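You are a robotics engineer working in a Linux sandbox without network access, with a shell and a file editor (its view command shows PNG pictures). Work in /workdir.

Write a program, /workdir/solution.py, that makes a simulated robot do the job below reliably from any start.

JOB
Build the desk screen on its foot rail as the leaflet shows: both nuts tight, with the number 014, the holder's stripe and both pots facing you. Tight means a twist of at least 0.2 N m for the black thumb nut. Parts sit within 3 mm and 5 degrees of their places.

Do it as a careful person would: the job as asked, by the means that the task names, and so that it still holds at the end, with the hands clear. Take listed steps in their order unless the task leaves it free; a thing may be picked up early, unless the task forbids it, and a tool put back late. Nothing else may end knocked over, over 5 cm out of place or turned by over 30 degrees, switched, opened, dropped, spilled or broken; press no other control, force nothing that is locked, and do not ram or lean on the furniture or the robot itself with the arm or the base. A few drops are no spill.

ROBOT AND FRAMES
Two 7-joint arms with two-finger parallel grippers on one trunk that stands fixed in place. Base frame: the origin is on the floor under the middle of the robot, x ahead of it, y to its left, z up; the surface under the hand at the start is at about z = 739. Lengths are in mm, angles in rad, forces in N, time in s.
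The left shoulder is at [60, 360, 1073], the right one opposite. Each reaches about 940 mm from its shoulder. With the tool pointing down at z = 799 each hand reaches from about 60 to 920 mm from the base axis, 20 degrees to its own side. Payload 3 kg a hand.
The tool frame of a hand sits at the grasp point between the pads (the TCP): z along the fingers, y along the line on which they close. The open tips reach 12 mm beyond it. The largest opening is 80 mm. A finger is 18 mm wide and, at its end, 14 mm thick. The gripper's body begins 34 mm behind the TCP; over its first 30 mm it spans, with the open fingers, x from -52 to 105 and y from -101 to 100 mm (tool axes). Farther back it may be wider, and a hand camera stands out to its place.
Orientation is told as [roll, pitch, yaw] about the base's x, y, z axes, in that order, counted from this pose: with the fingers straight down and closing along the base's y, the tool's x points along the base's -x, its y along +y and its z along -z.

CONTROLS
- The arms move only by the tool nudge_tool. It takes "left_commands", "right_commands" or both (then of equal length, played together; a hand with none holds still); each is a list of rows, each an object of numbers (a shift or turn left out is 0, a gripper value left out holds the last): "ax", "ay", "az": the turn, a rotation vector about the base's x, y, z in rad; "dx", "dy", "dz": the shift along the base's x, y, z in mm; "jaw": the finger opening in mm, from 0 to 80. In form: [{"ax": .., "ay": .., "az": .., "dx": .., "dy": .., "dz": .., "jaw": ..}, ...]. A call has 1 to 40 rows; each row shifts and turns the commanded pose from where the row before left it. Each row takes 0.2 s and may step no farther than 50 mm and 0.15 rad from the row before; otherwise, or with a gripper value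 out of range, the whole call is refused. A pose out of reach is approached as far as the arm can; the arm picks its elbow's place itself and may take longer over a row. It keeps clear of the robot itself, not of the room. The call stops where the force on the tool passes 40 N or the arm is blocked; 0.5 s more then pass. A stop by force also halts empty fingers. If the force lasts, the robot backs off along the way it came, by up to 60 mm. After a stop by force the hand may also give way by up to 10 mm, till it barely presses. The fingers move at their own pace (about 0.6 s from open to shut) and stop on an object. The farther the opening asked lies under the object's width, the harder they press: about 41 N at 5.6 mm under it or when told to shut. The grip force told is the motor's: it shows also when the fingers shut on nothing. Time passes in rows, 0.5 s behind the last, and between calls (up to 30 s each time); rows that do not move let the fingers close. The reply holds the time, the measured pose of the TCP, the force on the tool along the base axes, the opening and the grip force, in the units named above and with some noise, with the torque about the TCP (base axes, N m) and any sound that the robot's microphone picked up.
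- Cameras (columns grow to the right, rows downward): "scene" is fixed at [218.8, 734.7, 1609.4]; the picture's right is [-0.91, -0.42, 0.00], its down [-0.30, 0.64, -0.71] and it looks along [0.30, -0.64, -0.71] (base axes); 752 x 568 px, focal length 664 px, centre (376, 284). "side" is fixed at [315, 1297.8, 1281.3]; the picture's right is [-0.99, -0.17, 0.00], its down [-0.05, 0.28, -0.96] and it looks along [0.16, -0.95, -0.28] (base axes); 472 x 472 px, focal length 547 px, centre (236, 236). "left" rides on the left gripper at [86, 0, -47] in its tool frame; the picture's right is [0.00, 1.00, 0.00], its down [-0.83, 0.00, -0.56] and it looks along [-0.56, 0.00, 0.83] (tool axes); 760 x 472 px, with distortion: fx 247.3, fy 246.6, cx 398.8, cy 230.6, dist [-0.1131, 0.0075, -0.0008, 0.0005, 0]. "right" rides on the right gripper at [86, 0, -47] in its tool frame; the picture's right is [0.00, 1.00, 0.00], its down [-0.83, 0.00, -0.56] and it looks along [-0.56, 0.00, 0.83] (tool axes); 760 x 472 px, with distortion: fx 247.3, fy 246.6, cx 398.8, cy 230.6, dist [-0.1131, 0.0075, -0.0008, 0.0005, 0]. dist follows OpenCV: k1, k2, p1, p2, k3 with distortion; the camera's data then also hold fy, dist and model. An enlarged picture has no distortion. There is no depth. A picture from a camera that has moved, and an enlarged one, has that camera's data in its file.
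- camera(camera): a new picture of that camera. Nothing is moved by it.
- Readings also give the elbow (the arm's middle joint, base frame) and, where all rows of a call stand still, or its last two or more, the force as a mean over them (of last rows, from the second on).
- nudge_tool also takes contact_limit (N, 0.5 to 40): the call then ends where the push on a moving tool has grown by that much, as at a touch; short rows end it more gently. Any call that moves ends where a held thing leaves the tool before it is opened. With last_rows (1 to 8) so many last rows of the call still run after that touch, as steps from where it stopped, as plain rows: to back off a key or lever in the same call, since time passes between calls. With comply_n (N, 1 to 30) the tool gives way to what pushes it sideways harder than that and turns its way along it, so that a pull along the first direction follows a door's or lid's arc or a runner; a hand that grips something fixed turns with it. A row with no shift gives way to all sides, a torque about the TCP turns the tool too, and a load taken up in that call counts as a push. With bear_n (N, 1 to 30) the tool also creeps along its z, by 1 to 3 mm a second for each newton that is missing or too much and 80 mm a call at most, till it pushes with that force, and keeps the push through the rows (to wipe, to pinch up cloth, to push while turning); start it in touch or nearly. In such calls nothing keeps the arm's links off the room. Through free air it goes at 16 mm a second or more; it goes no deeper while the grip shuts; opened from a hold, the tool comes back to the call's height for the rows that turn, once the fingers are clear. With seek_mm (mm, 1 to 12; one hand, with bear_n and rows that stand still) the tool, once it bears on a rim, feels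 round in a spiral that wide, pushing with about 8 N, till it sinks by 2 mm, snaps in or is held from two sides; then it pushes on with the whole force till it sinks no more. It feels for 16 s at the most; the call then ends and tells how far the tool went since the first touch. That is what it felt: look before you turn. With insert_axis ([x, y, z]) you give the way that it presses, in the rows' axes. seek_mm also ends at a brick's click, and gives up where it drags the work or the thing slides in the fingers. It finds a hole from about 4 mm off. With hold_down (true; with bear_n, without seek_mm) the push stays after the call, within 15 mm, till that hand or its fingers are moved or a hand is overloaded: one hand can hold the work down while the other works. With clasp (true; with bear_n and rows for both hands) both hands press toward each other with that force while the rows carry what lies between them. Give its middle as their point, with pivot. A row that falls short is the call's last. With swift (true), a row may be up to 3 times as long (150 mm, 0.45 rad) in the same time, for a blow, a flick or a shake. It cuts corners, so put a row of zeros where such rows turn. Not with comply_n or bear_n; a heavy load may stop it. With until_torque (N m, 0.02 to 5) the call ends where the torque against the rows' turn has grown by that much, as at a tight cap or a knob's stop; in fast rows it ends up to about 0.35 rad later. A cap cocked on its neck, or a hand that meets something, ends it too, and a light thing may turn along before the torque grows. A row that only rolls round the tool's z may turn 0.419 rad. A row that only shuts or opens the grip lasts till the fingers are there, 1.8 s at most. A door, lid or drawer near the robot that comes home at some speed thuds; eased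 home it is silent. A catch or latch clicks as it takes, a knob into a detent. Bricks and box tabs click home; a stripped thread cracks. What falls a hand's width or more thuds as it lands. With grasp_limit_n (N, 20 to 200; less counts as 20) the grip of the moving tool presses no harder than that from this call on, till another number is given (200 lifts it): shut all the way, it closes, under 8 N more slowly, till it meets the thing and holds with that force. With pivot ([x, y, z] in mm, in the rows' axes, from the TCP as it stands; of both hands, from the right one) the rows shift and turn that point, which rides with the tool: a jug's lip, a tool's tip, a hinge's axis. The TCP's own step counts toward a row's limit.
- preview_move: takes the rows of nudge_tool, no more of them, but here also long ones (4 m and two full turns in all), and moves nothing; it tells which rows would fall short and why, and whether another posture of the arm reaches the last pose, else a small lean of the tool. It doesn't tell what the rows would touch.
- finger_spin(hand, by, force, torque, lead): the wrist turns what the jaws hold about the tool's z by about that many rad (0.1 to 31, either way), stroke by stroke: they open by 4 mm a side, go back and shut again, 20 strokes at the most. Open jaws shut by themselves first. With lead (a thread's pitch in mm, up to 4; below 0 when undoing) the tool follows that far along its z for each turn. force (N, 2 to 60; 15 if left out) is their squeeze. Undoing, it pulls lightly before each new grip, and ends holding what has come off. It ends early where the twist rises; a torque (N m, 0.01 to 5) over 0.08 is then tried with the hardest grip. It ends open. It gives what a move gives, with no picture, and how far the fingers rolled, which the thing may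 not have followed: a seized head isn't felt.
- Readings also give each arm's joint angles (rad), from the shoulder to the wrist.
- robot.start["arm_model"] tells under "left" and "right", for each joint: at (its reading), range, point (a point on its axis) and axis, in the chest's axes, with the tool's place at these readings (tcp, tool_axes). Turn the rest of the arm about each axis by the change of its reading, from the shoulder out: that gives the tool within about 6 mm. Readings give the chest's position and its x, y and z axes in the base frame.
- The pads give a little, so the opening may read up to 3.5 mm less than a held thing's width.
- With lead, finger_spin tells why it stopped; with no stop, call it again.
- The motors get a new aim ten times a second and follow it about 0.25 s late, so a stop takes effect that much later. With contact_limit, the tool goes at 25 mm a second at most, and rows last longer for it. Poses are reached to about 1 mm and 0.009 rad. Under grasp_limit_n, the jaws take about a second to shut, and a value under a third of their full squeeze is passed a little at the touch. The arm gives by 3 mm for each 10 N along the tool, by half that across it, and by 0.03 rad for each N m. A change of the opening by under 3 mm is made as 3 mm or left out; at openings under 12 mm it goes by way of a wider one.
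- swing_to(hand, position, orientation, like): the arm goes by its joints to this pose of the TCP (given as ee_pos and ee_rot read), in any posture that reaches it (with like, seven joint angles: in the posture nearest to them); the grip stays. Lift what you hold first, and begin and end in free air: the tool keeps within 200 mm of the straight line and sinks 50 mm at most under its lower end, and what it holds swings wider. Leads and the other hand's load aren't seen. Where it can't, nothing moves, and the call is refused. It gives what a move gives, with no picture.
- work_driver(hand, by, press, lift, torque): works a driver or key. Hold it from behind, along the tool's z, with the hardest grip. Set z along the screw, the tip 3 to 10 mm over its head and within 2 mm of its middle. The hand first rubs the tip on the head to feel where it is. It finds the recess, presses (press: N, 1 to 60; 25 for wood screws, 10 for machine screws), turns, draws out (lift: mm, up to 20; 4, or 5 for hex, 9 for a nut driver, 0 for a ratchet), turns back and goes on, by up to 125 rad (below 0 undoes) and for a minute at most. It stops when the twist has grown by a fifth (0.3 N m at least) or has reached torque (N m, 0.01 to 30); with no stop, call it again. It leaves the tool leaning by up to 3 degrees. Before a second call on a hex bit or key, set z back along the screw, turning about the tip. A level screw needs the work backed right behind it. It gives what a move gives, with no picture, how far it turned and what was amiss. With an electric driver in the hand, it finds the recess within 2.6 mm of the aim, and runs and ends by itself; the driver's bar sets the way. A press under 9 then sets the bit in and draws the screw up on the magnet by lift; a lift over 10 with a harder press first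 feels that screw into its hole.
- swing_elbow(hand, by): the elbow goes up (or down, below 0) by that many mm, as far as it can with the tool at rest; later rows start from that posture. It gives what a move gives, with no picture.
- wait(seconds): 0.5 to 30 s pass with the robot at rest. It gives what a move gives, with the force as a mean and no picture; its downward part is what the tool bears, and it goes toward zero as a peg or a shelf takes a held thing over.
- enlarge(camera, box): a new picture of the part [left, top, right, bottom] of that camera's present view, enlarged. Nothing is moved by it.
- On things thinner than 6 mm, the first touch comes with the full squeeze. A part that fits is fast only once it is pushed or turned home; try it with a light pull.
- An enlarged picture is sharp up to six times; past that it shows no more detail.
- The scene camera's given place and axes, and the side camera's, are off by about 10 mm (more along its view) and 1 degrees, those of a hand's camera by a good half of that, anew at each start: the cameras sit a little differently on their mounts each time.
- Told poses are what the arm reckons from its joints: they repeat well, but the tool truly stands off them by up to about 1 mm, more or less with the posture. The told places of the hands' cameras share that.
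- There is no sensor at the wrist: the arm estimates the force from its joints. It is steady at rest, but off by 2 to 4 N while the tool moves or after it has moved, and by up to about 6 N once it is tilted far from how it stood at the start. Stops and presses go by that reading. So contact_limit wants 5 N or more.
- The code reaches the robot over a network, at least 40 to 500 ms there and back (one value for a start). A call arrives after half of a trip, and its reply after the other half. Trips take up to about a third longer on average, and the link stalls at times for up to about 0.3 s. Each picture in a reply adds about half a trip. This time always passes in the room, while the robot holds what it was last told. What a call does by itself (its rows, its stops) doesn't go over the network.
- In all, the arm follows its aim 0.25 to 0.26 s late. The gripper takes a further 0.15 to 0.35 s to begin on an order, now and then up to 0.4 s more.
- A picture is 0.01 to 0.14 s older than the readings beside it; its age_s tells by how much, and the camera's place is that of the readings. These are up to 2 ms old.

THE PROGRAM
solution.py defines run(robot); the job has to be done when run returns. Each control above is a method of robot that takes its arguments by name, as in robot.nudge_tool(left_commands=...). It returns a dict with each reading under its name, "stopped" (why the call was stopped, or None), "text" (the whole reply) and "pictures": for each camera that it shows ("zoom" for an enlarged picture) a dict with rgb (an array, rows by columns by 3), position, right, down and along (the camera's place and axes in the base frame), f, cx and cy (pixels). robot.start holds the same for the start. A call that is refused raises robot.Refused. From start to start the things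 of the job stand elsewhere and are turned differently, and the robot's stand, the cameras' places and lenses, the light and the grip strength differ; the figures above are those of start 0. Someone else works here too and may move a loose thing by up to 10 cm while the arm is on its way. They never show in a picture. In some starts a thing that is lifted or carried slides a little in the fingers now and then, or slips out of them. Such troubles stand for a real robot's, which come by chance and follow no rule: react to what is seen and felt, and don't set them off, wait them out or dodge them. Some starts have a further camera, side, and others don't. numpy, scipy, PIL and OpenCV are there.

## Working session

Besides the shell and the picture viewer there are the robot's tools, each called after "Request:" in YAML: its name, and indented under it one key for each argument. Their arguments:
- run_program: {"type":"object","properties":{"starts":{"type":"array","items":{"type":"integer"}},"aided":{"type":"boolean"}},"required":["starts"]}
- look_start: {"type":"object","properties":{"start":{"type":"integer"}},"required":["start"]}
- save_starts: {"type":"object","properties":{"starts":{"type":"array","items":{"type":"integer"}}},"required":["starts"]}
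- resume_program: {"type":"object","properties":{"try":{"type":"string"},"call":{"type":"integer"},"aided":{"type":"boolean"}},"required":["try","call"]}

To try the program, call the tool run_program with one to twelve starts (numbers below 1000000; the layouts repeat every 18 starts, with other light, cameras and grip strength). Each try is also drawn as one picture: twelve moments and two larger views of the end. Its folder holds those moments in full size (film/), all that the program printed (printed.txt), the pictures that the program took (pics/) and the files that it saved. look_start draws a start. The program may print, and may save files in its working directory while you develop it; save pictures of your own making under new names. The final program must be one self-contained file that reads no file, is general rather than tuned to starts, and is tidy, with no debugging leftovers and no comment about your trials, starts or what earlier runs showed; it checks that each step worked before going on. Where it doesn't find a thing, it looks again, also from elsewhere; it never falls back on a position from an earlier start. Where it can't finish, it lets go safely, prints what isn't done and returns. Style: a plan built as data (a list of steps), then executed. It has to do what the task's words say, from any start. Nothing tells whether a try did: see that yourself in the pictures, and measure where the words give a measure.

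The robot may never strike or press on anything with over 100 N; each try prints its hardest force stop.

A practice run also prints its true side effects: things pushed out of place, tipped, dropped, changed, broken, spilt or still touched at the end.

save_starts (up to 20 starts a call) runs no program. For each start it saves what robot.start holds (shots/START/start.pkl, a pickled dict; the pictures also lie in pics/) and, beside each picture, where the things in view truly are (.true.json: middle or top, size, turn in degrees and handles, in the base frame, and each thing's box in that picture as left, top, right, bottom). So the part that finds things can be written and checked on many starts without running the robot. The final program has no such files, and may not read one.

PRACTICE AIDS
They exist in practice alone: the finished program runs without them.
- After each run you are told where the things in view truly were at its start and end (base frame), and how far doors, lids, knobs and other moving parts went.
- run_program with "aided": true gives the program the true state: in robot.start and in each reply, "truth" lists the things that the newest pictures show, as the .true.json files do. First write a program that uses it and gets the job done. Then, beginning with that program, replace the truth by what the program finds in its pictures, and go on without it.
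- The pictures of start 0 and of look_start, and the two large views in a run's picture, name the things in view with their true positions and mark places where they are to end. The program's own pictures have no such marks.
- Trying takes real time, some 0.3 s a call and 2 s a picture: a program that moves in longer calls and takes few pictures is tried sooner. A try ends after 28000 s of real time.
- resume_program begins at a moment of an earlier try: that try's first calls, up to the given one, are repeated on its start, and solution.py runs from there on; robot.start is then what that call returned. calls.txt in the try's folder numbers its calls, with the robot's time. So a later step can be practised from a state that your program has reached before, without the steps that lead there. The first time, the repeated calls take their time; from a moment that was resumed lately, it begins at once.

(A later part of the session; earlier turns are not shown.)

```bash
cd /workdir/dev; cat src/35_survey.py src/37_find.py
```

```text
# ---------------------------------------------------------------- finding things on the table

AREA = np.array([(200.0, -720.0), (1060.0, 720.0)])  # the corners of what the hands can reach
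CELL = 3.0
CELLS = ((AREA[1] - AREA[0]) / CELL).astype(int)


def thinned(rows, most):
    return rows[np.linspace(0, len(rows) - 1, min(most, len(rows))).astype(int)]


def cells_of(points):
    """The numbers of the table's cells under the points, as a pair of index arrays."""
    return tuple(np.moveaxis(np.clip((points[..., :2] - AREA[0]) / CELL, 0, CELLS - 1).round().astype(np.int32), -1, 0))


def footprint(boxes):
    """Which cells lie under the boxes."""
    under = np.zeros(CELLS, np.uint8)
    for corners in boxes.corners():
        cv2.fillConvexPoly(under, cv2.convexHull(np.column_stack(cells_of(corners)[::-1])), 1)
    return under > 0


class Survey:
    """Views of the table from many places, with the colour and the edges that each shows."""

    BINS = 8

    def __init__(self, views, table, greys=None):
        """greys: the table top's log colour for each hand's camera, where the views show too little of it."""
        self.views, self.table = views, table
        own = [self._grey(view) if greys is None else greys[view.hand] for view in views]
        self.greys = greys or [np.median([grey for grey, view in zip(own, views) if view.hand == k], 0) for k in (0, 1)]
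        self.tones = [np.log(view.smooth + 4) - grey for view, grey in zip(views, own)]
        self.labels = [self._labels(tones, round(55 * view.f / (view.eye[2] - table))) for view, tones in zip(views, self.tones)]
        self.open = [np.ones(labels.shape, bool) for labels in self.labels]
        self.clouds = {}

    def cover(self, boxes, colours=COLOURS):
        """Takes the pixels that show a known thing of those colours out of further searches."""
        for view, labels, still_open in zip(self.views, self.labels, self.open):
            shade = np.zeros(labels.shape, np.uint8)
            for pixels in view.project(boxes.grown(2).corners())[0]:
                cv2.fillConvexPoly(shade, cv2.convexHull(np.clip(pixels, -5000, 5000).round().astype(np.int32)), 1)
            still_open &= (shade == 0) | ((labels > WOOD) & ~np.isin(labels, colours))
        self.clouds = {}
        vars(self).pop("lines", None)

    def _grey(self, view):
        grid = np.mgrid[450:800:10, -500:400:10, self.table:self.table + 1].reshape(3, -1).T
        pixels, depth = view.project(grid)
        u, v = pixels[view.shows(pixels, depth)].astype(int).T
        return np.log(np.median(view.smooth[v, u] if len(u) > 50 else view.smooth.reshape(-1, 3), axis=0) + 4)

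    @staticmethod
    def _labels(tones, span):
        red, green, blue = np.moveaxis(tones, -1, 0)
        light = tones.max(-1)
        around = cv2.morphologyEx(np.minimum(light, 0.3), cv2.MORPH_CLOSE, np.ones((span, span), np.uint8))
        tests = [(red - green < -0.33) & (blue < green), red - green > 0.42, (blue - green > 0.25) & (blue - red > 0.3),
                 (light - around < -0.55) & (light < -0.55) & (blue - red > -0.3), blue - red < -0.2]
        return np.select(tests, [GREEN, ORANGE, BLUE, BLACK, WOOD], GREY).astype(np.uint8)

    @staticmethod
    def _segments(view):
        grey = np.clip(70 * np.log(view.smooth[..., 2] + 12) - 150, 0, 255).astype(np.uint8)
        found = cv2.createLineSegmentDetector(quant=0.6).detect(grey)[0]
        return np.reshape([] if found is None else found, (-1, 2, 2))

    @cached_property
    def segments(self):
        return [self._segments(view) for view in self.views]

    @cached_property
    def ridges(self):
        return [self._ridges(view) for view in self.views]

    def _ridges(self, view):
        """For each of some directions, a blurred map of the edges that run that way."""
        du, dv = (cv2.Sobel(view.smooth, -1, *order, scale=0.175) for order in ((1, 0), (0, 1)))
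        double = (dv * dv - du * du).sum(-1) - 2j * (du * dv).sum(-1)
        step = np.sqrt(np.abs(double)) / (view.smooth.mean(-1) + 25)
        strength = np.clip((step - cv2.blur(step, (7, 7)) * 0.8) / 0.05, 0, 1)
        angle = np.angle(double)
        maps = [strength * (np.cos(angle - 2 * np.pi * k / self.BINS) > 0.82) for k in range(self.BINS)]
        maps = [cv2.dilate((255 * m).astype(np.uint8), np.ones((3, 3), np.uint8)) for m in maps]
        return np.array([cv2.GaussianBlur(m, (0, 0), 1.1) for m in maps])

    def _locate(self, k, points):
        """The points' pixel numbers in view k, which of them are open to its sight, and their rays' slopes."""
        view = self.views[k]
        R, (width, height) = view.camera[:3, :3].T, view.size
        x, y, z = (R @ points.reshape(-1, 3).T - (R @ view.eye)[:, None]).astype(np.float32).reshape(3, *points.shape[:-1])
        x, y = x / np.maximum(z, 1), y / np.maximum(z, 1)
        u, v = ((float(view.f) * slope + float(centre + 0.5)).astype(np.int32) for slope, centre in zip((x, y), view.centre))
        inside = (z > 20) & (u > 2) & (u < width - 2) & (v > 2) & (v < height - 2)
        index = (v * width + u) * inside
        return index, inside & self.open[k].take(index), x, y

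    def _label_at(self, k, points):
        index, inside, _, _ = self._locate(k, points)
        return self.labels[k].take(index), inside

    def _ridge_at(self, k, points, along):
        """How plainly view k shows edges at the points that run that way, and which points it takes in."""
        index, inside, x, y = self._locate(k, points)
        a, b, c = (self.views[k].camera[:3, :3].T @ along.reshape(-1, 3).T).astype(np.float32).reshape(3, *along.shape[:-1])
        way = np.rint(np.arctan2(b - c * y, a - c * x) * (self.BINS / np.pi)).astype(np.int32) % self.BINS
        return self.ridges[k].take(way * self.labels[k].size + index) * inside / np.float32(255), inside

    @cached_property
    def lines(self):
        """The upright, the level and the sloping edges in space (n, 2 ends, 3) that several views bear out."""
        ends = []
        for view, found, still_open in zip(self.views, self.segments, self.open):
            u, v = np.clip(found.mean(1), 0, view.size - 1).astype(int).T
            length = np.linalg.norm(found[:, 0] - found[:, 1], axis=1) * still_open[v, u]
            ends.append(view.rays(found[np.argsort(-length)[:min(160, (length > 30).sum())]]))
        lines, sources = [], []
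        for (m, a, rays), (n, b, other) in itertools.combinations(zip(itertools.count(0, 160), self.views, ends), 2):
            planes = unit(np.cross(other[:, 0], other[:, 1]))
            depth = planes @ (b.eye - a.eye) / (rays @ planes.T + 1e-9)
            points = a.eye + depth.transpose(0, 2, 1)[..., None] * rays[:, None]
            good = ((points > (*AREA[0], self.table - 15)) & (points < (*AREA[1], self.table + 300))).all((2, 3))
            i, j = np.nonzero(good & (np.abs(unit(np.cross(rays[:, 0], rays[:, 1])) @ planes.T) < 0.985))
            span = other[j, 1] - other[j, 0]
            share = ((unit(points[i, j] - b.eye) - other[j, :1]) * span[:, None]).sum(-1) / (span ** 2).sum(1)[:, None]
            overlap = np.ptp(np.clip(share, 0, 1), axis=1) > 0.4 * np.maximum(1, np.ptp(share, axis=1))
            lines.append(points[i, j][overlap])
            sources.append(np.c_[m + i, n + j][overlap])
        lines, sources = np.concatenate(lines), np.concatenate(sources)
        steep = np.abs(unit(lines[:, 1] - lines[:, 0])[:, 2])
        upright, level = steep > 0.99, (steep < 0.25) & (lines[..., 2].max(1) < self.table + 125)
        level &= np.linalg.norm(lines[:, 1] - lines[:, 0], axis=1) > 65
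        lines[upright] = lines[upright].mean(1, keepdims=True) * (1, 1, 0) + np.outer((0, POST_TOP), Z) + self.table * Z
        return [self._borne_out(lines[which], sources[which], most)
                for which, most in ((upright, 40), (level, 300), (abs(steep - 0.85) < 0.1, 80))]

    def _borne_out(self, lines, sources, most):
        """The best of the lines, no two alike and only a few from each segment in a picture."""
        span = lines[:, 1:] - lines[:, :1]
        points = lines[:, :1] + np.linspace(0.06, 0.94, 10)[:, None] * span
        shown, inside = np.mean([self._ridge_at(k, points, unit(span)) for k in range(len(self.views))], -1).transpose(1, 0, 2)
        order = np.argsort(-(shown ** 2).sum(0) / (inside.sum(0) + 2) * np.linalg.norm(span[:, 0], axis=1) ** 0.3)
        lines, sources, kept, uses = lines[order], sources[order], [], np.zeros(160 * len(self.views))
        while len(lines) and len(kept) < most:
            kept.append(lines[0])
            length, way = np.linalg.norm(lines[0, 1] - lines[0, 0]), unit(lines[0, 1] - lines[0, 0])
            offset = lines - lines[0].mean(0)
            alike = (np.linalg.norm(np.cross(offset, way), axis=-1) < 6).all(1) & (np.abs(offset.mean(1) @ way) < length / 2)
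            uses[sources[alike]] += 1
            rest = ~alike & (uses[sources] < 3).all(1)
            lines, sources = lines[rest], sources[rest]
        return np.reshape(kept, (-1, 2, 3))

    def plan(self, images, height):
        """Each view's image as it falls on the level plane at that height over the table, in cells."""
        flat = []
        for view, image in zip(self.views, images):
            lens = np.array([(view.f, 0, view.centre[0]), (0, view.f, view.centre[1]), (0, 0, 1)])
            cells = np.column_stack([CELL * Y, CELL * X, (*AREA[0], self.table + height) - view.eye])
            flat.append(cv2.warpPerspective(image, lens @ view.camera[:3, :3].T @ cells, CELLS[::-1],
                                            flags=cv2.INTER_NEAREST | cv2.WARP_INVERSE_MAP))
        return np.array(flat)

    def bare_table(self, movable):
        """Which cells show the bare table top, or lie under the movable boxes."""
        marks = [(((np.ptp(tones, axis=-1) < 0.17) & (tones.mean(-1) > -0.4)).astype(np.uint8) + 1) * shown
                 for tones, shown in zip(self.tones, self.open)]
        flat = self.plan(marks, 0)
        return ndimage.binary_closing(((flat == 2).sum(0) > (flat == 1).sum(0)) | footprint(movable.grown(8)))

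    def cloud(self, colour):
        """The points over the table that have that colour in most views, and the number of each one's clump."""
        if colour not in self.clouds:
            marks = [((labels == colour).astype(np.uint8) + 1) * shown for labels, shown in zip(self.labels, self.open)]
            heights, layers = np.arange(4, 80, CELL), []
            for height in heights:
                flat = self.plan(marks, height)
                layers.append((flat == 2).sum(0) >= 0.55 * (flat > 0).sum(0) + 0.8)
            clumps = ndimage.label(np.stack(layers, -1), np.ones((3, 3, 3)))[0]
            index = np.argwhere(clumps)
            self.clouds[colour] = index * CELL + (*AREA[0], self.table + heights[0]), clumps[tuple(index.T)]
        return self.clouds[colour]

    def clumps(self, colour):
        points, numbers = self.cloud(colour)
        return [points[numbers == k] for k in np.nonzero(np.bincount(numbers) > 8)[0]]

    def likeness(self, shape, poses):
        """A quick score of many poses of a shape, by the edges and the colours that face the cameras."""
        edges, faces = shape.edges[shape.edges[:, 12] >= 0], thinned(shape.faces, 40)
        lengthwise = np.abs(edges[:, 3 + shape.boxes.half[0].argmax()]) > 0.9
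        edges = np.concatenate([thinned(edges[lengthwise], 36), thinned(edges[~lengthwise], 30)])
        points, along = transformed(poses, edges[:, :3]), transformed(poses, edges[:, 3:6], False)
        spots, sums = transformed(poses, faces[:, :3]), np.zeros((4, len(poses)))
        for k, view in enumerate(self.views):
            eye = np.einsum("hi,hij->hj", view.eye - poses[:, :3, 3], poses[:, :3, :3])

            def facing(rows, first):
                return eye @ rows[:, first:first + 3].T > (rows[:, :3] * rows[:, first:first + 3]).sum(1)
            ridge, inside = self._ridge_at(k, points, along)
            inside &= facing(edges, 6) | facing(edges, 9)
            label, shown = self._label_at(k, spots)
            weight = (shown & facing(faces, 3)) * faces[:, 7]
            sums += (ridge * inside).sum(1), inside.sum(1), ((label == faces[:, 6]) * weight).sum(1), weight.sum(1)
        return sums[0] / (sums[1] + 60) * sums[2] / (sums[3] + 10) * np.where(poses[:, 2, 2] > 0.8, 1, 0.88)

    def colour_match(self, shape, T, others):
        """The share of the shape's faces in sight that have their colour, as a mean over its colours."""
        points, normals = apply(T, shape.faces[:, :3]), shape.faces[:, 3:6] @ T[:3, :3].T
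        colours, sums = shape.faces[:, 6].astype(int), np.zeros((2, len(COLOURS)))
        for k, view in enumerate(self.views):
            label, seen = self._label_at(k, points)
            slant = (unit(view.eye - points) * normals).sum(1)
            seen &= slant > 0.15
            seen[seen] = ~(shape.hides(apply(inverse(T), view.eye), shape.faces[seen, :3]) | others.hide(view.eye, points[seen]))
            np.add.at(sums.T, colours, np.c_[label == colours, np.ones(len(label))] * (seen * slant)[:, None])
        weight = sums[1] / (sums[1] + 2)
        return (sums[0] / (sums[1] + 1e-6)) @ weight / (weight.sum() + 1e-6)
class Finder:
    """Searches a survey for the poses of known shapes."""

    def __init__(self, survey):
        self.survey, self.random = survey, np.random.default_rng(0)

    def _seeds_by_colour(self, kind, shape):
        seeds, rests = [], RESTS.get(kind, FACES)
        turns = np.array([resting(shape, up, yaw, (0, 0), self.survey.table)
                          for up in (Z, Z, *rests) for yaw in np.arange(0, 2 * np.pi, 0.13)])
        for points in self.survey.clumps(int(shape.faces[0, 6])):
            count = int(min(len(points), 1500) ** 0.5 * (4 if kind == "nut" else 15 if kind in STANDS else 40))
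            poses = turns[self.random.integers(len(turns), size=count)]
            places = self.random.choice(points, count)
            places[:count // 3] += 0.8 * (points.mean(0) - places[:count // 3])
            poses[:, :2, 3] += places[:, :2]
            poses[::3, 2, 3] += self.random.uniform(0, 0 if kind in STANDS else 10, len(poses[::3]))
            poses[1::3, 2, 3] += shape.levels[-1] * (poses[1::3, 2, 2] > 0.8)
            seeds += list(poses)
        return seeds

    def _seeds_by_lines(self, kind, shape):
        seeds, half = [], shape.boxes.half[0]
        axes = np.roll(np.eye(3), -half.argmax() - 1, 0)
        for ends in np.concatenate(self.survey.lines[kind != "post":2]):
            way = unit(ends[1] - ends[0])
            upright = abs(way[2]) > 0.99
            ways = [Z] if upright else [k * unit(way * (1, 1, abs(way[2]) > 0.04)) for k in SIDES]
            for way, roll in itertools.product(ways, np.arange(4) * np.pi / 2 if not upright else np.arange(0, np.pi, 0.26)):
                R = frame(way, X if upright else Z) @ turn(roll * Z) @ axes
                if (RESTS[kind] @ R[2]).max() > 0.95:
                    seeds += [pose(ends[np.argmax(signs[2] * ends @ way)] - R @ (shape.middle + signs @ axes * half), R)
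                              for signs in itertools.product(SIDES, repeat=3)]
        seeds = np.reshape(seeds, (-1, 4, 4))
        height = transformed(seeds, shape.boxes[:1].corners()[0])[..., 2].min(1) - self.survey.table
        lowered = seeds.copy()
        lowered[:, 2, 3] -= height
        return [*lowered[np.abs(height) < 8], *seeds[(height > 4) & (height < 40)]]

    def _seeds_near(self, shape, T):
        """Poses that share some edges with the given one: slid along or across it, or turned on the spot."""
        half = shape.boxes.half[0]
        slides = [share * min(2 * half[k], 70) * T[:3, k] for k in range(3) if abs(T[2, k]) < 0.5
                  for share in np.linspace(-1, 1, 41)]
        spun = [twisted(T, apply(T, shape.middle), yaw * Z) for yaw in np.arange(4) * np.pi / 2]
        spun += [on_table(shape, S, self.survey.table, 40) for S in spun]
        return [shifted(S, slide) for S in spun if S is not None for slide in slides]

    def _climb(self, shape, seeds, keep=6, stretch=0.0):
        """The likeliest few poses, each at the top of its own rise in likeness."""
        poses = np.reshape(seeds, (-1, 4, 4))
        if not len(poses):
            return []
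        scores = np.concatenate([self.survey.likeness(shape, some) for some in np.array_split(poses, len(poses) // 500 + 1)])
        reach = np.linalg.norm(shape.boxes.half[0])
        for count, step in ((48, 5.0), (24, 3.5), (16, 2.5), (10, 1.5), (keep, 1.0)):
            parents = []
            for T in poses[np.argsort(-scores)[:12 * count]]:
                if len(parents) < count and all(np.abs(T - other)[:3, :3].max() > 0.4 or
                                                np.abs(T - other)[:3, 3].max() > 1.5 * step for other in parents):
                    parents.append(T)
            poses = np.repeat(parents, 24, 0)
            noise = self.random.normal(size=(len(poses), 7)) * step * (self.random.random((len(poses), 7)) < 0.6)
            noise[::24] = 0
            noise[np.repeat([abs(lowest(shape, T) - self.survey.table) < 0.01 and not stretch for T in parents], 24), 2:5] = 0
            middles = transformed(poses, shape.middle[None])[:, 0] + noise[:, :3] * (1, 1, 0.3)
            radius = np.linalg.norm(poses[:, :2, :3] * shape.boxes.half[0], axis=(1, 2))
            turns = Rotation.from_rotvec(np.c_[noise[:, 3:5] * 0.15 / reach, noise[:, 5] / radius]).as_matrix()
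            poses[:, :3, :3] = turns @ poses[:, :3, :3] * (1 + stretch * noise[:, 6] / reach)[:, None, None]
            poses[:, :3, 3] = middles - poses[:, :3, :3] @ shape.middle
            scores = self.survey.likeness(shape, poses).reshape(-1, 24)
            poses, scores = poses[24 * np.arange(len(scores)) + scores.argmax(1)], scores.max(1)
        return poses[scores >= 0.8 * scores.max()]

    def judge(self, shape, T, others, reach=4.0):
        """The pose fitted to the survey, and how well the survey bears it out (0 to 1)."""
        views, table, fits = self.survey.views, self.survey.table, []
        if all(on_table(shape, T, table + level, 0.1) is None for level in shape.levels):
            fits.append((fit_pose(shape, T, views, reach, leeway_about(T, Z, 6, 2, 0.2, 0.03), others), 0.88))
            T = fits[0][0].pose
        T = levelled(shape, T, 7 if shape.boxes.half.max() > 80 else 3.2)
        for level in [] if T is None else shape.levels[:1 + (T[2, 2] > 0.8)]:
            S = on_table(shape, T, table + level, 5 + shape.levels[-1])
            if S is not None:
                fits.append((fit_pose(shape, S, views, reach, leeway_about(S, Z, 6, 0.001, 0.2, 1e-6), others), 1.0))
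        found = [(fit.pose, fit.merit * self.survey.colour_match(shape, fit.pose, others)
                  * usual * (1 if fit.pose[2, 2] > 0.8 else 0.8) * (-4 < lowest(shape, fit.pose) - table < 45))
                 for fit, usual in fits]
        return max(found, key=lambda item: item[1])

    def find(self, part, known, earlier):
        """The best pose for the part beside the known ones, and its merit. The earlier poses are tried too."""
        kind, shape = part.kind, part.shape
        taken = Boxes.join(part.opaque for part in known if part.kind not in STANDS or kind in STANDS)
        seeds = self._seeds_by_lines(kind, shape) if kind in LONG else self._seeds_by_colour(kind, shape)
        seeds += [shifted(twin.pose, k * gap * twin.pose[:3, 1]) for twin in known if twin.kind == kind == "panel"
                  for gap in range(30, 100, 3) for k in SIDES]
        best, tried = (None, 0.0), []
        for _ in range(2):
            for T in [*earlier, *self._climb(shape, seeds)]:
                if all(max(np.array(apart(T, other)) / (2.5, 0.08)) > 1 for other in tried):
                    tried.append(T)
                    T, merit = self.judge(shape, T, taken)
                    if merit > best[1] and (kind in STANDS or shape.opaque[:1].at(T).gaps(taken).min() > -4):
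                        best = T, merit
            seeds = self._seeds_near(shape, best[0]) if best[1] else []
        return best

    def study(self, part, others):
        """The best of the poses that a first sight could have mistaken for the part's, and its merit."""
        shape, seeds = part.shape, []
        half, rests = shape.boxes.half[0], np.array(RESTS.get(part.kind, FACES))
        for R in sorted(Rotation.create_group("O").as_matrix(), key=lambda R: -np.trace(R)):
            T = part.pose @ pose(shape.middle, R) @ pose(-shape.middle)
            usual = np.abs(np.abs(R) @ half - half).max() < 7 and (rests @ T[2, :3]).max() > 0.7
            if not seeds or usual and all(apart(like, seed)[1] > 0.1 for like in like_poses(part.kind, T) for seed in seeds):
                seeds.append(T)
        best = max((self.judge(shape, T, others, 5.0) for T in seeds), key=lambda item: item[1])
        for axis, most in enumerate(np.minimum(half / 4 + 8, 50)):
            slides = [k * length for length in np.arange(7, most, 7) for k in SIDES]
            rivals = [self.judge(shape, shifted(best[0], slide * best[0][:3, axis]), others) for slide in slides]
            best = max(best, *rivals, key=lambda item: item[1])
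        return best

    def find_foot_rail(self):
        """The foot rail's pose, the kit's size and the merit, from the pairs of black clumps that could be its spigots."""
        tops = [points[points[:, 2] > points[:, 2].max() - 20].mean(0) for points in self.survey.clumps(BLACK)
                if len(points) < 4000]
        seeds = []
        for a, b in itertools.permutations(tops, 2):
            size = np.linalg.norm((b - a)[:2]) / (2 * SPIGOT_X)
            if 0.86 < size < 1.14 and b[1] < a[1]:
                R = size * frame(Z, np.cross(Z, b - a))
                seeds += [pose((*(a + b)[:2] / 2, self.survey.table + rise), R) for rise in range(-18, 19, 3)]
        best = None, 1.0, 0.0
        for T in self._climb(shape_of("foot rail", 1.0), seeds, keep=3, stretch=1.0):
            size = np.linalg.norm(T[:3, 0])
            shape, T = shape_of("foot rail", size), pose(T[:3, 3], frame(Z, T[:3, 1]))
            fit = fit_pose(shape, T, self.survey.views, 4.0, (6, 6, 6, 1e-4, 1e-4, 0.1))
            best = max(best, (fit.pose, size, fit.support * self.survey.colour_match(shape, fit.pose, Boxes())),
                       key=lambda item: item[2])
        return best

    def find_leaflets(self):
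        """Boxes round the sloping boards that many lines lie in."""
        lines, boards = self.survey.lines[2], []
        for _ in range(2):
            best = np.zeros(len(lines), bool), None
            for a, b in lines:
                slope = unit(b - a) * np.sign(b[2] - a[2])
                if slope[0] > 0.25:
                    board = pose(a - slope * (a[2] - self.survey.table) / slope[2], frame(slope, -Z))
                    local = apply(inverse(board), lines)
                    square = np.abs(unit(local[:, 1] - local[:, 0]))[:, 2] > 0.998
                    inside = (np.abs(local[..., 1]) < 5).all(1) & (np.abs(local[..., 0]) < 460).all(1) & square
                    best = max(best, (inside, board), key=lambda item: item[0].sum())
            inside, board = best
            if inside.sum() >= 5 and np.ptp(lines[inside] @ board[:3, 0]) > 150:
                across = apply(inverse(board), lines[inside])[..., 0]
                spare = max(0, 450 - np.ptp(across)) * np.array([board[1, 3] > 0, board[1, 3] <= 0]) + 10
                boards.append(Boxes.spanning([(across.min() - spare[0], -2, 0), (across.max() + spare[1], 30, 335)]).at(board))
                lines = lines[~boards[-1].grown(60).contain(lines.mean(1))[:, 0]]
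        return Boxes.join(boards)
```

```bash
cd /workdir/dev; cat src/40_arm.py src/50_world.py
```

```text
# ---------------------------------------------------------------- the arms

def finger_lines(opening):
    """The edges of both fingers that the hand's camera sees."""
    lines = np.array([((8.27, 8.2, 10.03), (8.17, 0, 9.98)), ((8.57, 9.3, 8.63), (8.67, 9.3, -5.62)),
                      ((8.92, 7.9, -5.97), (-8.68, 8.1, -5.73)), ((-8.68, 8.1, -5.73), (-8.78, 0, -5.43)),
                      ((-8.78, 0, -5.43), (-9.05, 0, 0.57)), ((8.77, 14.1, 8.78), (8.92, 14.15, -5.62)),
                      ((9.22, 15, -5.67), (9.57, 24.6, -20.72)), ((8.92, 7.9, -5.97), (9.58, 17.4, -21.72)),
                      ((9.18, 15.9, -22.42), (9.18, 12.5, -22.47)), ((10.38, 11.7, -22.51), (10.2, 11.35, -28.16)),
                      ((9.97, 25.25, -21.12), (10.01, 25.35, -30.22))]) + opening / 2 * Y
    return Wire(np.concatenate([lines, lines * (1, -1, 1)]))


class Chain:
    """An arm's kinematics, for many postures at once."""

    EASY = np.array([0, -0.1, 0, 2.0, 0, 1.2, -0.8])

    def __init__(self, model, chest, tool):
        self.rest, self.limits = np.array(model["at"]), np.array(model["range"])
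        self.points, self.axes, self.tool = np.array(model["point"]) + chest, unit(model["axis"]), tool
        self.skew = np.cross(np.eye(3), self.axes[:, None])
        self.shoulder = self.points[0]

    def forward(self, joints):
        """The tool's poses, and the points and axes of the joints."""
        count = len(joints)
        R, p = np.tile(np.eye(3), (count, 1, 1)), np.zeros((count, 3))
        change = (joints - self.rest)[..., None, None]
        turns = np.eye(3) + np.sin(change) * self.skew + (1 - np.cos(change)) * (self.skew @ self.skew)
        points, axes = np.zeros((2, count, 7, 3))
        for k in range(7):
            points[:, k], axes[:, k] = R @ self.points[k] + p, R @ self.axes[k]
            R = R @ turns[:, k]
            p = points[:, k] - R @ self.points[k]
        tools = np.tile(np.eye(4), (count, 1, 1))
        tools[:, :3, :3], tools[:, :3, 3] = R, p
        return tools @ self.tool, points, axes

    def solve(self, goals, joints, rounds, easy=None):
        """Postures for the goals, by least motion from the given ones or drawn toward the posture easy.

        Also tells how much room each has (rad) to the joints' limits and to a straight arm; below 0 it fails.
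        """
        for remaining in range(rounds, -1, -1):
            tools, points, axes = self.forward(joints)
            error = np.c_[(goals[:, :3, 3] - tools[:, :3, 3]) / 300,
                          rotvec(goals[:, :3, :3] @ tools[:, :3, :3].transpose(0, 2, 1))]
            if remaining:
                J = np.concatenate([np.cross(axes, tools[:, None, :3, 3] - points) / 300, axes], 2).transpose(0, 2, 1)
                pull = np.zeros_like(joints)
                if easy is not None and remaining > 4:
                    tight = joints - np.clip(joints, self.limits[:, 0] + 0.6, self.limits[:, 1] - 0.6)
                    pull = 0.25 * (easy - joints) * (1, 0.3, 1, 0, 0.5, 0, 0) - 0.8 * tight
                rest = error[..., None] - J @ pull[..., None]
                step = pull + (J.transpose(0, 2, 1) @ np.linalg.solve(J @ J.transpose(0, 2, 1) + 2e-3 * np.eye(6), rest))[..., 0]
                step /= np.maximum(1, np.abs(step).max(1, keepdims=True) / 0.5)
                joints = np.clip(joints + step, *self.limits.T)
        room = np.minimum(joints - self.limits[:, 0], self.limits[:, 1] - joints).min(1)
        room = np.minimum(room, joints[:, 3] - 0.55)
        return joints, np.where(np.linalg.norm(error, axis=1) < 0.012, room, -1.0)

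    def reach(self, goals):
        """Easy postures for the goals, and the room in each."""
        wrists = goals[:, :3, 3] - 207 * goals[:, :3, 2] - self.shoulder
        joints, room = np.tile(self.EASY, (len(goals), 1)), np.full(len(goals), -1.0)
        joints[:, 0] = self.axes[0, 2] * np.arctan2(wrists[:, 1], wrists[:, 0])
        near = np.linalg.norm(wrists, axis=1) < 815
        if near.any():
            joints[near], room[near] = self.solve(goals[near], joints[near], 20, joints[near])
        return joints, room

    def link_boxes(self, joints):
        """The wrist, the forearm and the upper arm, for each posture."""
        tools, points, axes = self.forward(joints)
        flange = tools[:, :3, 3] - 207 * tools[:, :3, 2]
        ends = np.stack([flange, points[:, 5], points[:, 3], points[:, 1]], 1)
        along = unit(np.diff(ends, axis=1))
        side = unit(np.cross(along, np.stack([tools[:, :3, 2], axes[:, 3], axes[:, 3]], 1)))
        half = np.zeros(along.shape) + [(50, 65, 70), (55, 75, 75), (65, 75, 75)]
        half[..., 0] += np.linalg.norm(np.diff(ends, axis=1), axis=-1) / 2
        return Boxes((ends[:, 1:] + ends[:, :-1]) / 2, np.stack([along, side, np.cross(along, side)], -1), half)


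def steps_along(start, path, stride, swing):
    """Poses from start through the path's corners, at most stride (mm) and swing (rad) apart."""
    poses = []
    for a, b in zip([start, *path], path):
        distance, angle = apart(a, b)
        count = max(1, int(np.ceil(max(distance / stride, angle / swing))))
        poses += [between(a, b, (k + 1) / count) for k in range(count)]
    return poses


class Hand:
    """One arm with its gripper and its camera."""

    def __init__(self, robot, name):
        self.robot, self.name = robot, name
        self.side = 1 if name == "left" else -1
        self.load = self.grip = self.grasp = None  # the part it holds, the grip's number, the tool's pose in the part's frame
        self.read(robot.start)
        self.aim, self.jaw = self.pose, OPEN
        self.chain = Chain(robot.start["arm_model"][name], robot.start["chest position"], self.pose)
        self.lens = robot.start["pictures"][name]
        self.told_mount = self.mount = inverse(self.pose) @ self.told_camera(self.lens)
        self.calibrated = False
        self.parking = pose((400, 480 * self.side, 1160), pointing(0.4 * self.side))

    @property
    def boxes(self):
        return Boxes.join([hand_boxes(self.width).at(self.pose), self.chain.link_boxes(self.joints[None])])

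    def read(self, reply):
        def reading(key):
            return np.array(reply[f"{self.name}_{key}"], float)
        self.pose = pose(reading("ee_pos"), Rotation.from_euler("xyz", reading("ee_rot")).as_matrix() @ DOWN)
        self.joints, self.width = reading("joint angles"), float(reading("gripper_width"))
        self.force, self.torque = reading("ft_force"), reading("torque")
        self.stopped, self.text = reply["stopped"], reply["text"]
        if self.load:
            self.load.pose = self.pose @ inverse(self.grasp)

    def rows(self, poses):
        rows = []
        for a, b in zip([self.aim, *poses], poses):
            step = np.r_[b[:3, 3] - a[:3, 3], rotvec(b[:3, :3] @ a[:3, :3].T)]
            rows.append(dict(zip(("dx", "dy", "dz", "ax", "ay", "az"), step.tolist())))
        return rows

    def play(self, poses, jaw=None, **options):
        """Plays one row for each pose. False if it was stopped."""
        for first in range(0, len(poses), 40):
            rows = self.rows(poses[first:first + 40])
            if jaw is not None:
                rows[0]["jaw"] = self.jaw = float(np.clip(jaw, 0, OPEN))
            self.read(self.robot.nudge_tool(**{f"{self.name}_commands": rows}, **options))
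            self.aim = poses[first:first + 40][-1]
            gives_way = "bear_n" in options or "comply_n" in options
            distance, angle = apart(self.pose, self.aim)
            if not (self.stopped or gives_way) and (distance > 12 or angle > 0.08):
                self.stopped = "fell short"
            if self.stopped or gives_way:
                self.aim = self.pose
            if self.stopped:
                return False
        return True

    def move(self, *path, stride=48.0, swing=0.145, **options):
        return self.play(steps_along(self.aim, path, stride, swing), **options)

    def set_jaw(self, opening, **options):
        return self.play([self.aim], jaw=opening, **options)

    def use(self, control, **arguments):
        """Calls one of the controls that move the arm by themselves."""
        self.read(getattr(self.robot, control)(hand=self.name, **arguments))
        self.aim = self.pose

    def swing(self, goal, joints):
        """Goes by the joints to the goal, in that posture."""
        try:
            self.use("swing_to", position=goal[:3, 3].tolist(), like=joints.tolist(),
                     orientation=Rotation.from_matrix(goal[:3, :3] @ DOWN).as_euler("xyz").tolist())
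        except self.robot.Refused:
            self.move(goal)

    @staticmethod
    def told_camera(picture):
        left, _, right = np.linalg.svd(np.column_stack([picture[key] for key in ("right", "down", "along")]))
        return pose(picture["position"], left @ right)

    def pixels(self, points, tool):
        """Where points show in the camera's whole picture when the tool is there."""
        local = apply(inverse(tool @ self.mount), points)
        flat = local[:, :2] / np.maximum(local[:, 2:], 0.3 * np.linalg.norm(local, axis=1, keepdims=True))
        r2 = (flat ** 2).sum(1, keepdims=True)
        k1, k2 = self.lens["dist"][:2]
        return flat * (1 + k1 * r2 + k2 * r2 ** 2) * self.lens["f"] + (self.lens["cx"], self.lens["cy"])

    def snap(self, box):
        picture = self.robot.enlarge(camera=self.name, box=[int(v) for v in box])["pictures"]["zoom"]
        self.pose = self.told_camera(picture) @ inverse(self.told_mount)
        own = hand_boxes(self.width)[:8].grown(1.0).at(self.pose)
        return View(picture, self.pose @ self.mount, self.pose, own, int(self.name == "right"))

    def look(self, points, border=20.0):
        """An enlarged view that takes in the points and a border (mm) round them."""
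        points = np.concatenate([points + k * border * way for way in (X, Y, Z) for k in SIDES])
        size = np.array(self.lens["rgb"].shape[1::-1])
        pixels = np.clip(self.pixels(points, self.pose), 0, size)
        extent = size * np.clip((np.ptp(pixels, axis=0) / size).max(), 1 / 6, 0.7)
        corner = np.clip((pixels.min(0) + pixels.max(0) - extent) / 2, 0, size - extent)
        return self.snap(np.r_[corner, corner + extent])

    def calibrate(self):
        """Finds how the camera truly sits on the hand, from the open fingers in its view."""
        if self.calibrated:
            return
        fingers = finger_lines(OPEN)
        ends = apply(self.pose, fingers.edges[:, :3])
        views = [self.look(half, 14) for half in np.split(ends, 2)]
        for view in views:
            view.screens, tool = Boxes(), view.tool
        shifts = np.array(list(itertools.product(np.arange(-14, 15, 3.5), np.arange(-14, 15, 3.5), np.arange(-30, 31, 5))))
        shifts = shifts[np.argsort(np.linalg.norm(shifts * (1, 1, 0.5), axis=1))] @ views[0].camera[:3, :3].T
        best = Fit(tool)
        for batch in np.array_split(shifts, 12):
            fits = [fit_pose(fingers, tool, views, 2.5, (12, 12, 12, 0.001, 0.001, 0.001), start=shifted(tool, shift))
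                    for shift in batch]
            fits = [fit_pose(fingers, tool, views, 1.5, (12, 12, 12, 0.02, 0.01, 0.02), start=fit.pose)
                    for fit in sorted(fits, key=lambda fit: -fit.support)[:4]]
            best = max(best, *fits, key=lambda fit: fit.support)
            if best.support > 0.8:
                break
        if best.support > 0.65:
            self.mount, self.calibrated = inverse(best.pose) @ tool @ self.mount, True


def move_together(goals):
    """Moves both hands straight to their goals at once."""
    count = max(len(steps_along(hand.aim, [goal], 48, 0.145)) for hand, goal in goals.items())
    commands = {f"{hand.name}_commands":
                hand.rows([between(hand.aim, goal, min(1, (k + 1) / count)) for k in range(count + 1)])
                for hand, goal in goals.items()}
    reply = next(iter(goals)).robot.nudge_tool(**commands)
    for hand, goal in goals.items():
        hand.read(reply)
        hand.aim = hand.pose if hand.stopped else goal
# ---------------------------------------------------------------- what is where

KIT = ("top rail", "pocket rail", "nut", "nut", "cup", "caddy", "panel", "panel", "post", "post", "holder",
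       "tile 4", "tile 0", "tile 1")  # in the order in which they are looked for


class World:
    """The table, the foot rail and the parts, as last seen. A part that isn't found has no pose."""

    def __init__(self):
        self.table, self.size, self.foot = 739.0, 1.0, None
        self.parts, self.leaflets, self.bare, self.greys = [], Boxes(), None, None

    @property
    def known(self):
        return [part for part in self.parts if part.pose is not None]

    @property
    def loose(self):
        return [part for part in self.known if part.kind in KIT and not part.fixed]

    def obstacles(self, without=()):
        top = Boxes.spanning([(*AREA[0] - (0, 300), self.table - 80), (*AREA[1] + 300, self.table)])
        return Boxes.join([top, self.leaflets.grown((25, 3, 15))] + [p.boxes for p in self.known if p not in without])

    def screens(self, part):
        """What may hide the part."""
        return Boxes.join(other.opaque for other in self.known if other is not part)

    def take_stock(self, views):
        """Searches a survey's views for all that isn't built in yet."""
        survey = Survey(views, self.table)
        finder, first = Finder(survey), self.foot is None
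        if first and not self._find_foot_rail(finder):
            return
        survey.cover(self.leaflets)
        earlier = [(part.kind, part.pose) for part in self.known if not part.fixed]
        for part in self.known:
            if part.fixed:
                survey.cover(part.boxes, part.shape.faces[:, 6])
            else:
                part.pose = None
        for part in self.parts:
            if part.pose is None:
                T, part.merit = finder.find(part, self.known, [T for kind, T in earlier if kind == part.kind])
                if part.merit > (0.17 if part.kind in TILES else 0.28 if part.kind in LONG + STANDS else 0.2):
                    part.pose = T
                    survey.cover(part.boxes, part.shape.faces[:, 6])
                if first and part.kind in ("pocket rail", "holder"):
                    self._adjust(survey)
        self.greys = survey.greys
        self.bare = survey.bare_table(Boxes.join(part.boxes for part in self.loose if part.kind != "panel"))

    def _find_foot_rail(self, finder):
        T, self.size, merit = finder.find_foot_rail()
        if merit > 0.25:
            self.parts = [Part(kind, shape_of(kind, self.size)) for kind in ("foot rail", *KIT, *STANDS)]
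            self.foot = self.parts[0]
            self.foot.pose, self.foot.fixed, self.table = T, True, T[2, 3]
            self._adjust(finder.survey)
            self.leaflets = finder.find_leaflets()
        return self.foot is not None

    def _adjust(self, survey):
        flat = [part for part in self.known if part.kind in ("foot rail", "top rail", "pocket rail", "nut", "post")
                and on_table(part.shape, part.pose, self.table, 0.5) is not None]
        self.size = adjust(survey.views, flat, self.size)
        self.table = survey.table = self.foot.pose[2, 3]
        for part in self.parts:
            part.shape = shape_of(part.kind, self.size)
```

```bash
cd /workdir/dev; cat src/60_plan.py
```

```text
# ---------------------------------------------------------------- planning grips, ways and viewpoints

BACK = 45.0   # how far from a grip the hand begins to go straight in
HOVER = 25.0  # how far over its seat a part is held to be looked at
TRUNK = Boxes.spanning([(-150, -250, 0), (140, 250, 1700)])


@dataclass
class Carry:
    """One move of a part by one hand, to its seat or to a spot on the table."""
    part: Part
    hand: Hand
    grip: int
    goal: np.ndarray
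    seats: bool
    cost: float


class Planner:
    def __init__(self, world, hands):
        self.world, self.hands = world, hands
        self.random, self.all_grips, self.failed = np.random.default_rng(0), {}, []

    def grips(self, part):
        if part.kind not in self.all_grips:
            self.all_grips[part.kind] = Grips(part.kind, part.shape, self.world.size)
        return self.all_grips[part.kind]

    def place_of(self, step):
        return self.world.foot.pose @ pose(self.world.size * np.array(step.place))

    def built(self, steps):
        """The boxes of the parts that those steps put in."""
        shapes = {part.kind: part.shape for part in self.world.parts}
        return Boxes.join(shapes[step.kind].boxes.at(self.place_of(step)) for step in steps)

    def rate(self, part, poses, obstacles, rise=BACK, care=1.0):
        """The cost of taking or leaving the part at each pose with each hand and grip; endless where it can't be done."""
        grips, poses = self.grips(part), np.reshape(poses, (-1, 4, 4))
        tools = poses[:, None] @ grips.tools
        result = np.full((len(poses), len(self.hands), len(grips.tools)), np.inf)
        p, g = np.nonzero((tools[..., 2, 2] < -0.3) & (np.abs(tools[..., 2, 1]) < 0.75))
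        tools, solid = tools[p, g], Boxes.join([obstacles, TRUNK])
        gaps = np.minimum(hands_at(tools, grips.widths[g] + 8, BACK).gaps(solid, 25.0),
                          hands_at(shifted(tools, rise * Z), grips.widths[g]).gaps(solid, 25.0)).reshape(-1, FINGERS + 4)
        fingers, body = gaps[:, :FINGERS].min(1) - 0.7, gaps[:, FINGERS:].min(1) - 3
        lever = np.linalg.norm((tools[:, :3, 3] - transformed(poses[p], part.shape.middle[None])[:, 0])[:, :2], axis=1)
        cost = grips.costs[g] + care * (2 * np.arccos(np.minimum(-tools[:, 2, 2], 1)) ** 2 + lever / 120)
        cost += np.exp(-np.abs(fingers) / 2) + 3 * np.exp(-np.abs(body) / 4)
        p, g, tools, cost = (item[(fingers > 0) & (body > 0)] for item in (p, g, tools, cost))
        for k, hand in enumerate(self.hands):
            joints, room = hand.chain.reach(tools)
            able = room > 0.05
            if able.any():
                ends = np.concatenate([tools[able], tools[able] @ pose(-BACK * Z), shifted(tools[able], rise * Z)])
                postures, room = hand.chain.solve(ends, np.tile(joints[able], (3, 1)), 8)
                links = hand.chain.link_boxes(postures).gaps(obstacles, 25.0).reshape(3, -1, 3).min((0, 2))
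                room = room.reshape(3, -1).min(0)
                strain = 12 * np.maximum(0.4 - room, 0) ** 2 + 2 * np.exp(-np.abs(links) / 8)
                strain += 0.04 * (joints[able, 6] - Chain.EASY[6]) ** 2 + 0.3 * joints[able, 0] ** 2
                strain += sum(2.0 * (np.abs(tools[able] - tool) < (0.3, 0.3, 0.3, 15)).all((1, 2))
                              for culprit, tool in self.failed if culprit is hand)
                result[p[able], k, g[able]] = np.where((room > 0.05) & (links > 0), cost[able] + strain, np.inf)
        return result.reshape(len(poses), -1)

    def rate_pick(self, part, without=()):
        """The costs of taking the part from where it is; endless if another loose part lies on it."""
        others = Boxes.join(other.boxes for other in self.world.loose if other not in (part, *without))
        lifted = part.shape.boxes.at([shifted(part.pose, rise * Z) for rise in (0, 10, 25, BACK)])
        gaps = lifted.gaps(others).reshape(4, -1).min(1)
        covered = gaps.min() < min(gaps[0], 0) - 4
        return self.rate(part, part.pose, self.world.obstacles((part, *without))) + (np.inf if covered else 0)

    def rate_seat(self, part, step, without=()):
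        """The costs of seating the part when the step's turn has come; endless if a loose part is in its way."""
        place, rise = self.place_of(step), step.depth * self.world.size + HOVER
        others = Boxes.join(other.boxes for other in self.world.loose if other not in (part, *without))
        blocked = part.shape.boxes.at([shifted(place, up * Z) for up in np.linspace(0, rise, 6)]).gaps(others).min() < 1.5
        obstacles = Boxes.join([self.world.obstacles((part, *without)), self.built(PLAN[:PLAN.index(step)])])
        costs = self.rate(part, like_poses(part.kind, place), obstacles, rise, care=2.0)
        if part.kind == "nut":
            costs[:, np.tile(self.grips(part).tools[:, 2, 2] > -0.99, len(self.hands))] = np.inf
        return costs + (np.inf if blocked else 0)

    def spots(self, part, count):
        """Poses for the part on bare stretches of the table, and what speaks against each."""
        world, shape, found = self.world, part.shape, []
        others = Boxes.join([self.built(PLAN), world.leaflets] + [other.boxes for other in world.known if other is not part])
        heights = others.corners()[..., 2] - world.table
        room = CELL * ndimage.distance_transform_edt(world.bare & ~footprint(others[heights.min(1) < 50]))
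        ups = RESTS.get(part.kind, FACES) if part.pose[2, 2] < 0.8 else (Z,)
        for up in ups:
            rest = resting(shape, up, 0, (0, 0), world.table)
            tall, height = footprint(others[heights.max(1) > 42]), 2 * np.abs(up) @ shape.hull.half[0]
            for other in world.loose:
                tall[cells_of(other.middle)] |= other is not part and height > 42
            yaws = self.random.uniform(-np.pi, np.pi, 16000)
            yaws[::2] = rotvec(world.foot.pose[:3, :3])[2] + np.round(yaws[::2] * 4 / np.pi) * np.pi / 4
            poses = np.tile(np.eye(4), (len(yaws), 1, 1))
            poses[:, :3, :3] = Rotation.from_rotvec(np.outer(yaws, Z)).as_matrix()
            poses[:, :2, 3] = places = self.random.uniform((330, -520), (800, 520), (len(yaws), 2))
            corners = apply(rest, shape.hull.corners()[0])
            outline = np.unique(np.linspace(corners[:, None], corners, 9)[..., :2].reshape(-1, 2).round(), axis=0)
            clear = room[cells_of(outline @ poses[:, :2, :2].transpose(0, 2, 1) + places[:, None])].min(1)
            open_air = CELL * ndimage.distance_transform_edt(~tall)[cells_of(places)]
            against = np.maximum(1 - clear / 40, 0) * 2 + np.maximum(1 - open_air / 140, 0) * 4
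            against += np.linalg.norm((places - (520, 0)) / (400, 1000), axis=1)
            against += tippy(shape, rest) * (1 + np.abs(places[:, 1]) / 300)
            rank = np.where(clear > 12, against + self.random.random(len(yaws)), np.inf)
            for _ in range(min(count // len(ups), np.isfinite(rank).sum())):
                k = rank.argmin()
                found.append((poses[k] @ rest, against[k]))
                rank += 1.5 * np.exp(-np.linalg.norm(places - places[k], axis=1) / 60)
                rank[k] = np.inf
        return np.reshape([T for T, _ in found], (-1, 4, 4)), np.array([against for _, against in found])

    def route(self, part, step, aside=False):
        """The first carry of the best series that brings the part to its seat; with aside, by way of the table."""
        holders = [hand for hand in self.hands if hand.load is part]
        count = len(self.grips(part).tools)
        if holders:
            start = np.full((1, len(self.hands) * count), np.inf)
            start[0, self.hands.index(holders[0]) * count + holders[0].grip] = 0
        else:
            start = self.rate_pick(part)
        if not np.isfinite(start.min()):
            return None
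        ends = self.rate_seat(part, step, self.world.loose if aside else ())
        spots, against = np.zeros((0, 4, 4)), np.zeros(0)
        if aside or (start + ends).min() > start.min() + ends.min() + 4 or holders and not np.isfinite(ends.min()):
            spots, against = self.spots(part, 60 if part.kind == "nut" else 150)
        obstacles = Boxes.join([self.world.obstacles([part]), self.built(PLAN[:PLAN.index(step)]).grown(5)])
        costs = np.concatenate([start, *([self.rate(part, spots, obstacles)] if len(spots) else []), ends])
        edges = np.array([(row + costs).min(1) for row in costs]) + np.r_[np.inf, against, np.zeros(len(ends))] + 3
        seats = slice(1 + len(spots), None)
        if aside or holders:
            edges[1:, seats] = np.minimum(edges[1:, seats], 40)
        if aside:
            edges[0, seats] = np.inf
        ahead = np.r_[np.full(1 + len(spots), np.inf), np.zeros(len(ends))]
        for _ in range(3):
            ahead = np.minimum(ahead, (edges + ahead).min(1))
        node = (edges[0] + ahead).argmin()
        if not np.isfinite(edges[0, node] + ahead[node]):
            return None
        hand, grip = divmod((costs[0] + costs[node]).argmin(), count)
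        goal = np.concatenate([spots, like_poses(part.kind, self.place_of(step))])[node - 1]
        return Carry(part, self.hands[hand], grip, goal, node > len(spots), edges[0, node] + ahead[node])

    def blocker(self, part, step):
        """The loose part that keeps this one from being taken or from being seated, if there is one."""
        others = [other for other in self.world.loose if other is not part]
        for costs, place in ((lambda gone: self.rate_pick(part, gone), part.pose),
                             (lambda gone: self.rate_seat(part, step, gone), self.place_of(step))):
            if not np.isfinite(costs(()).min()):
                others.sort(key=lambda other: other.boxes.gaps(part.shape.hull.at(place), 300.0).min())
                for count, other in enumerate(others):
                    if np.isfinite(costs(others[:count + 1]).min()):
                        return other

    def shut_in(self, part, step):
        """Whether the step will make the part so hard to take that it is better put elsewhere first."""
        bare = self.world.obstacles(self.world.loose)
        now, then = (self.rate(part, part.pose, Boxes.join([bare, self.built(steps).grown(2)])) for steps in ([], [step]))
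        if not then.min() > now.min() + 1:
            return False
        ends = self.rate_seat(part, LAST_STEP[part.kind], self.world.loose)
        return (then + ends).min() > now.min() + ends.min() + 3

    def _clearance(self, hand, tools, joints, obstacles, opening=None):
        boxes = [hands_at(tools, opening or hand.width)]
        if hand.load:
            boxes.append(hand.load.shape.boxes.at(tools @ inverse(hand.grasp)))
        gaps = [some.gaps(Boxes.join([obstacles, TRUNK]), 30.0) for some in boxes]
        gaps.append(hand.chain.link_boxes(joints).gaps(obstacles, 30.0))
        return np.min([gap.reshape(len(tools), -1).min(1) for gap in gaps], axis=0)

    def _around(self, hand):
        """What a hand has to keep clear of on its way."""
        world = self.world.obstacles([hand.load])
        return Boxes.join([world, world[0].grown(28)] + [other.boxes.grown(25) for other in self.hands if other is not hand])

    def _exits(self, hand, T, joints, obstacles, margin, opening=None):
        """Places in free air that the tool reaches from T in a straight line: (effort, pose, posture)."""
        inward, exits = unit((hand.chain.shoulder - T[:3, 3]) * (1, 1, 0)), []
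        lengths = np.arange(0, 421, 20)
        for way in np.unique(unit([Z, 2 * Z + inward, -T[:3, 2], Z + 2 * inward]).round(1), axis=0):
            tools = np.array([shifted(T, length * way) for length in lengths])
            postures, room = hand.chain.solve(tools, np.tile(joints, (len(tools), 1)), 10)
            gaps = self._clearance(hand, tools, postures, obstacles, opening)
            free = np.logical_and.accumulate((lengths == 0) | (room >= 0.02) & (gaps > min(gaps[0] - 1, 6)))
            exits += [(lengths[k] * (1.5 - way[2] / 2), tools[k], postures[k]) for k in np.nonzero(free & (gaps > margin))[0][::3]]
        return exits

    def way(self, hand, goal, opening=None):
        """A way to the goal through free air: the tool's poses and the postures at its stages, or None."""
        (posture,), (room,) = hand.chain.reach(goal[None])
        obstacles = self._around(hand)
        for margin in (20, 8) if room >= 0 else ():
            pairs = itertools.product(self._exits(hand, hand.aim, hand.joints, obstacles, margin),
                                      self._exits(hand, goal, posture, obstacles, margin, opening))
            pairs = sorted(pairs, key=lambda pair: pair[0][0] + pair[1][0] + apart(pair[0][1], pair[1][1])[0])
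            for bulge, ((_, first, a), (_, last, b)) in itertools.product((0, 0.5), pairs[:30] + pairs[30::4]):
                share = np.linspace(0, 1, 2 + int(np.abs(b - a) @ (30, 30, 30, 25, 15, 15, 10)))[:, None]
                postures = a + share * (b - a) - bulge * np.sin(np.pi * share) * np.eye(7)[1]
                tools = hand.chain.forward(postures)[0]
                if all(self._clearance(hand, tools[::n], postures[::n], obstacles, opening).min() > margin - 4 for n in (5, 1)):
                    tools[0], tools[-1] = first, last
                    stages = np.unique(np.linspace(0, len(tools) - 1, 2 + len(tools) // 45 + 3 * (bulge > 0)).astype(int))
                    return tools[stages], postures[stages]

    def viewpoints(self, hand, points, screens, facing, earlier):
        """Tool poses from which the hand's camera sees the points, the best first: near by, looking along the
        axis facing, and from another side than the earlier views."""
        target, tools, sights = points.mean(0), [], []
        for yaw, dip, distance in itertools.product(np.arange(-7, 9) * np.pi / 8, (0.42, 0.7, 0.95, 1.2), (190, 270, 380)):
            R, sight = pointing(yaw, min(0, dip - 0.7)), distance * turn(yaw * Z) @ turn(dip * Y) @ X
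            tools.append(pose(target - sight - R @ hand.mount[:3, 3], R))
            sights.append(sight)
        joints, room = hand.chain.reach(np.array(tools))
        tools, sights, joints = (np.array(item)[room > 0.15] for item in (tools, sights, joints))
        if not len(tools):
            return []
        score = 4 * np.array([1 - screens.hide(target - sight, points).mean() for sight in sights])
        score += 1.5 * np.abs(unit(sights) @ facing) - np.linalg.norm(sights, axis=1) / 250
        score -= 0.15 * np.abs(joints - hand.joints).max(1)
        for view in earlier:
            score -= 8 * np.maximum(unit(sights) @ unit(target - view.eye) - 0.65, 0)
        free = self._clearance(hand, tools, joints, self._around(hand), OPEN) > 22
        return tools[free][np.argsort(-score[free])]
```

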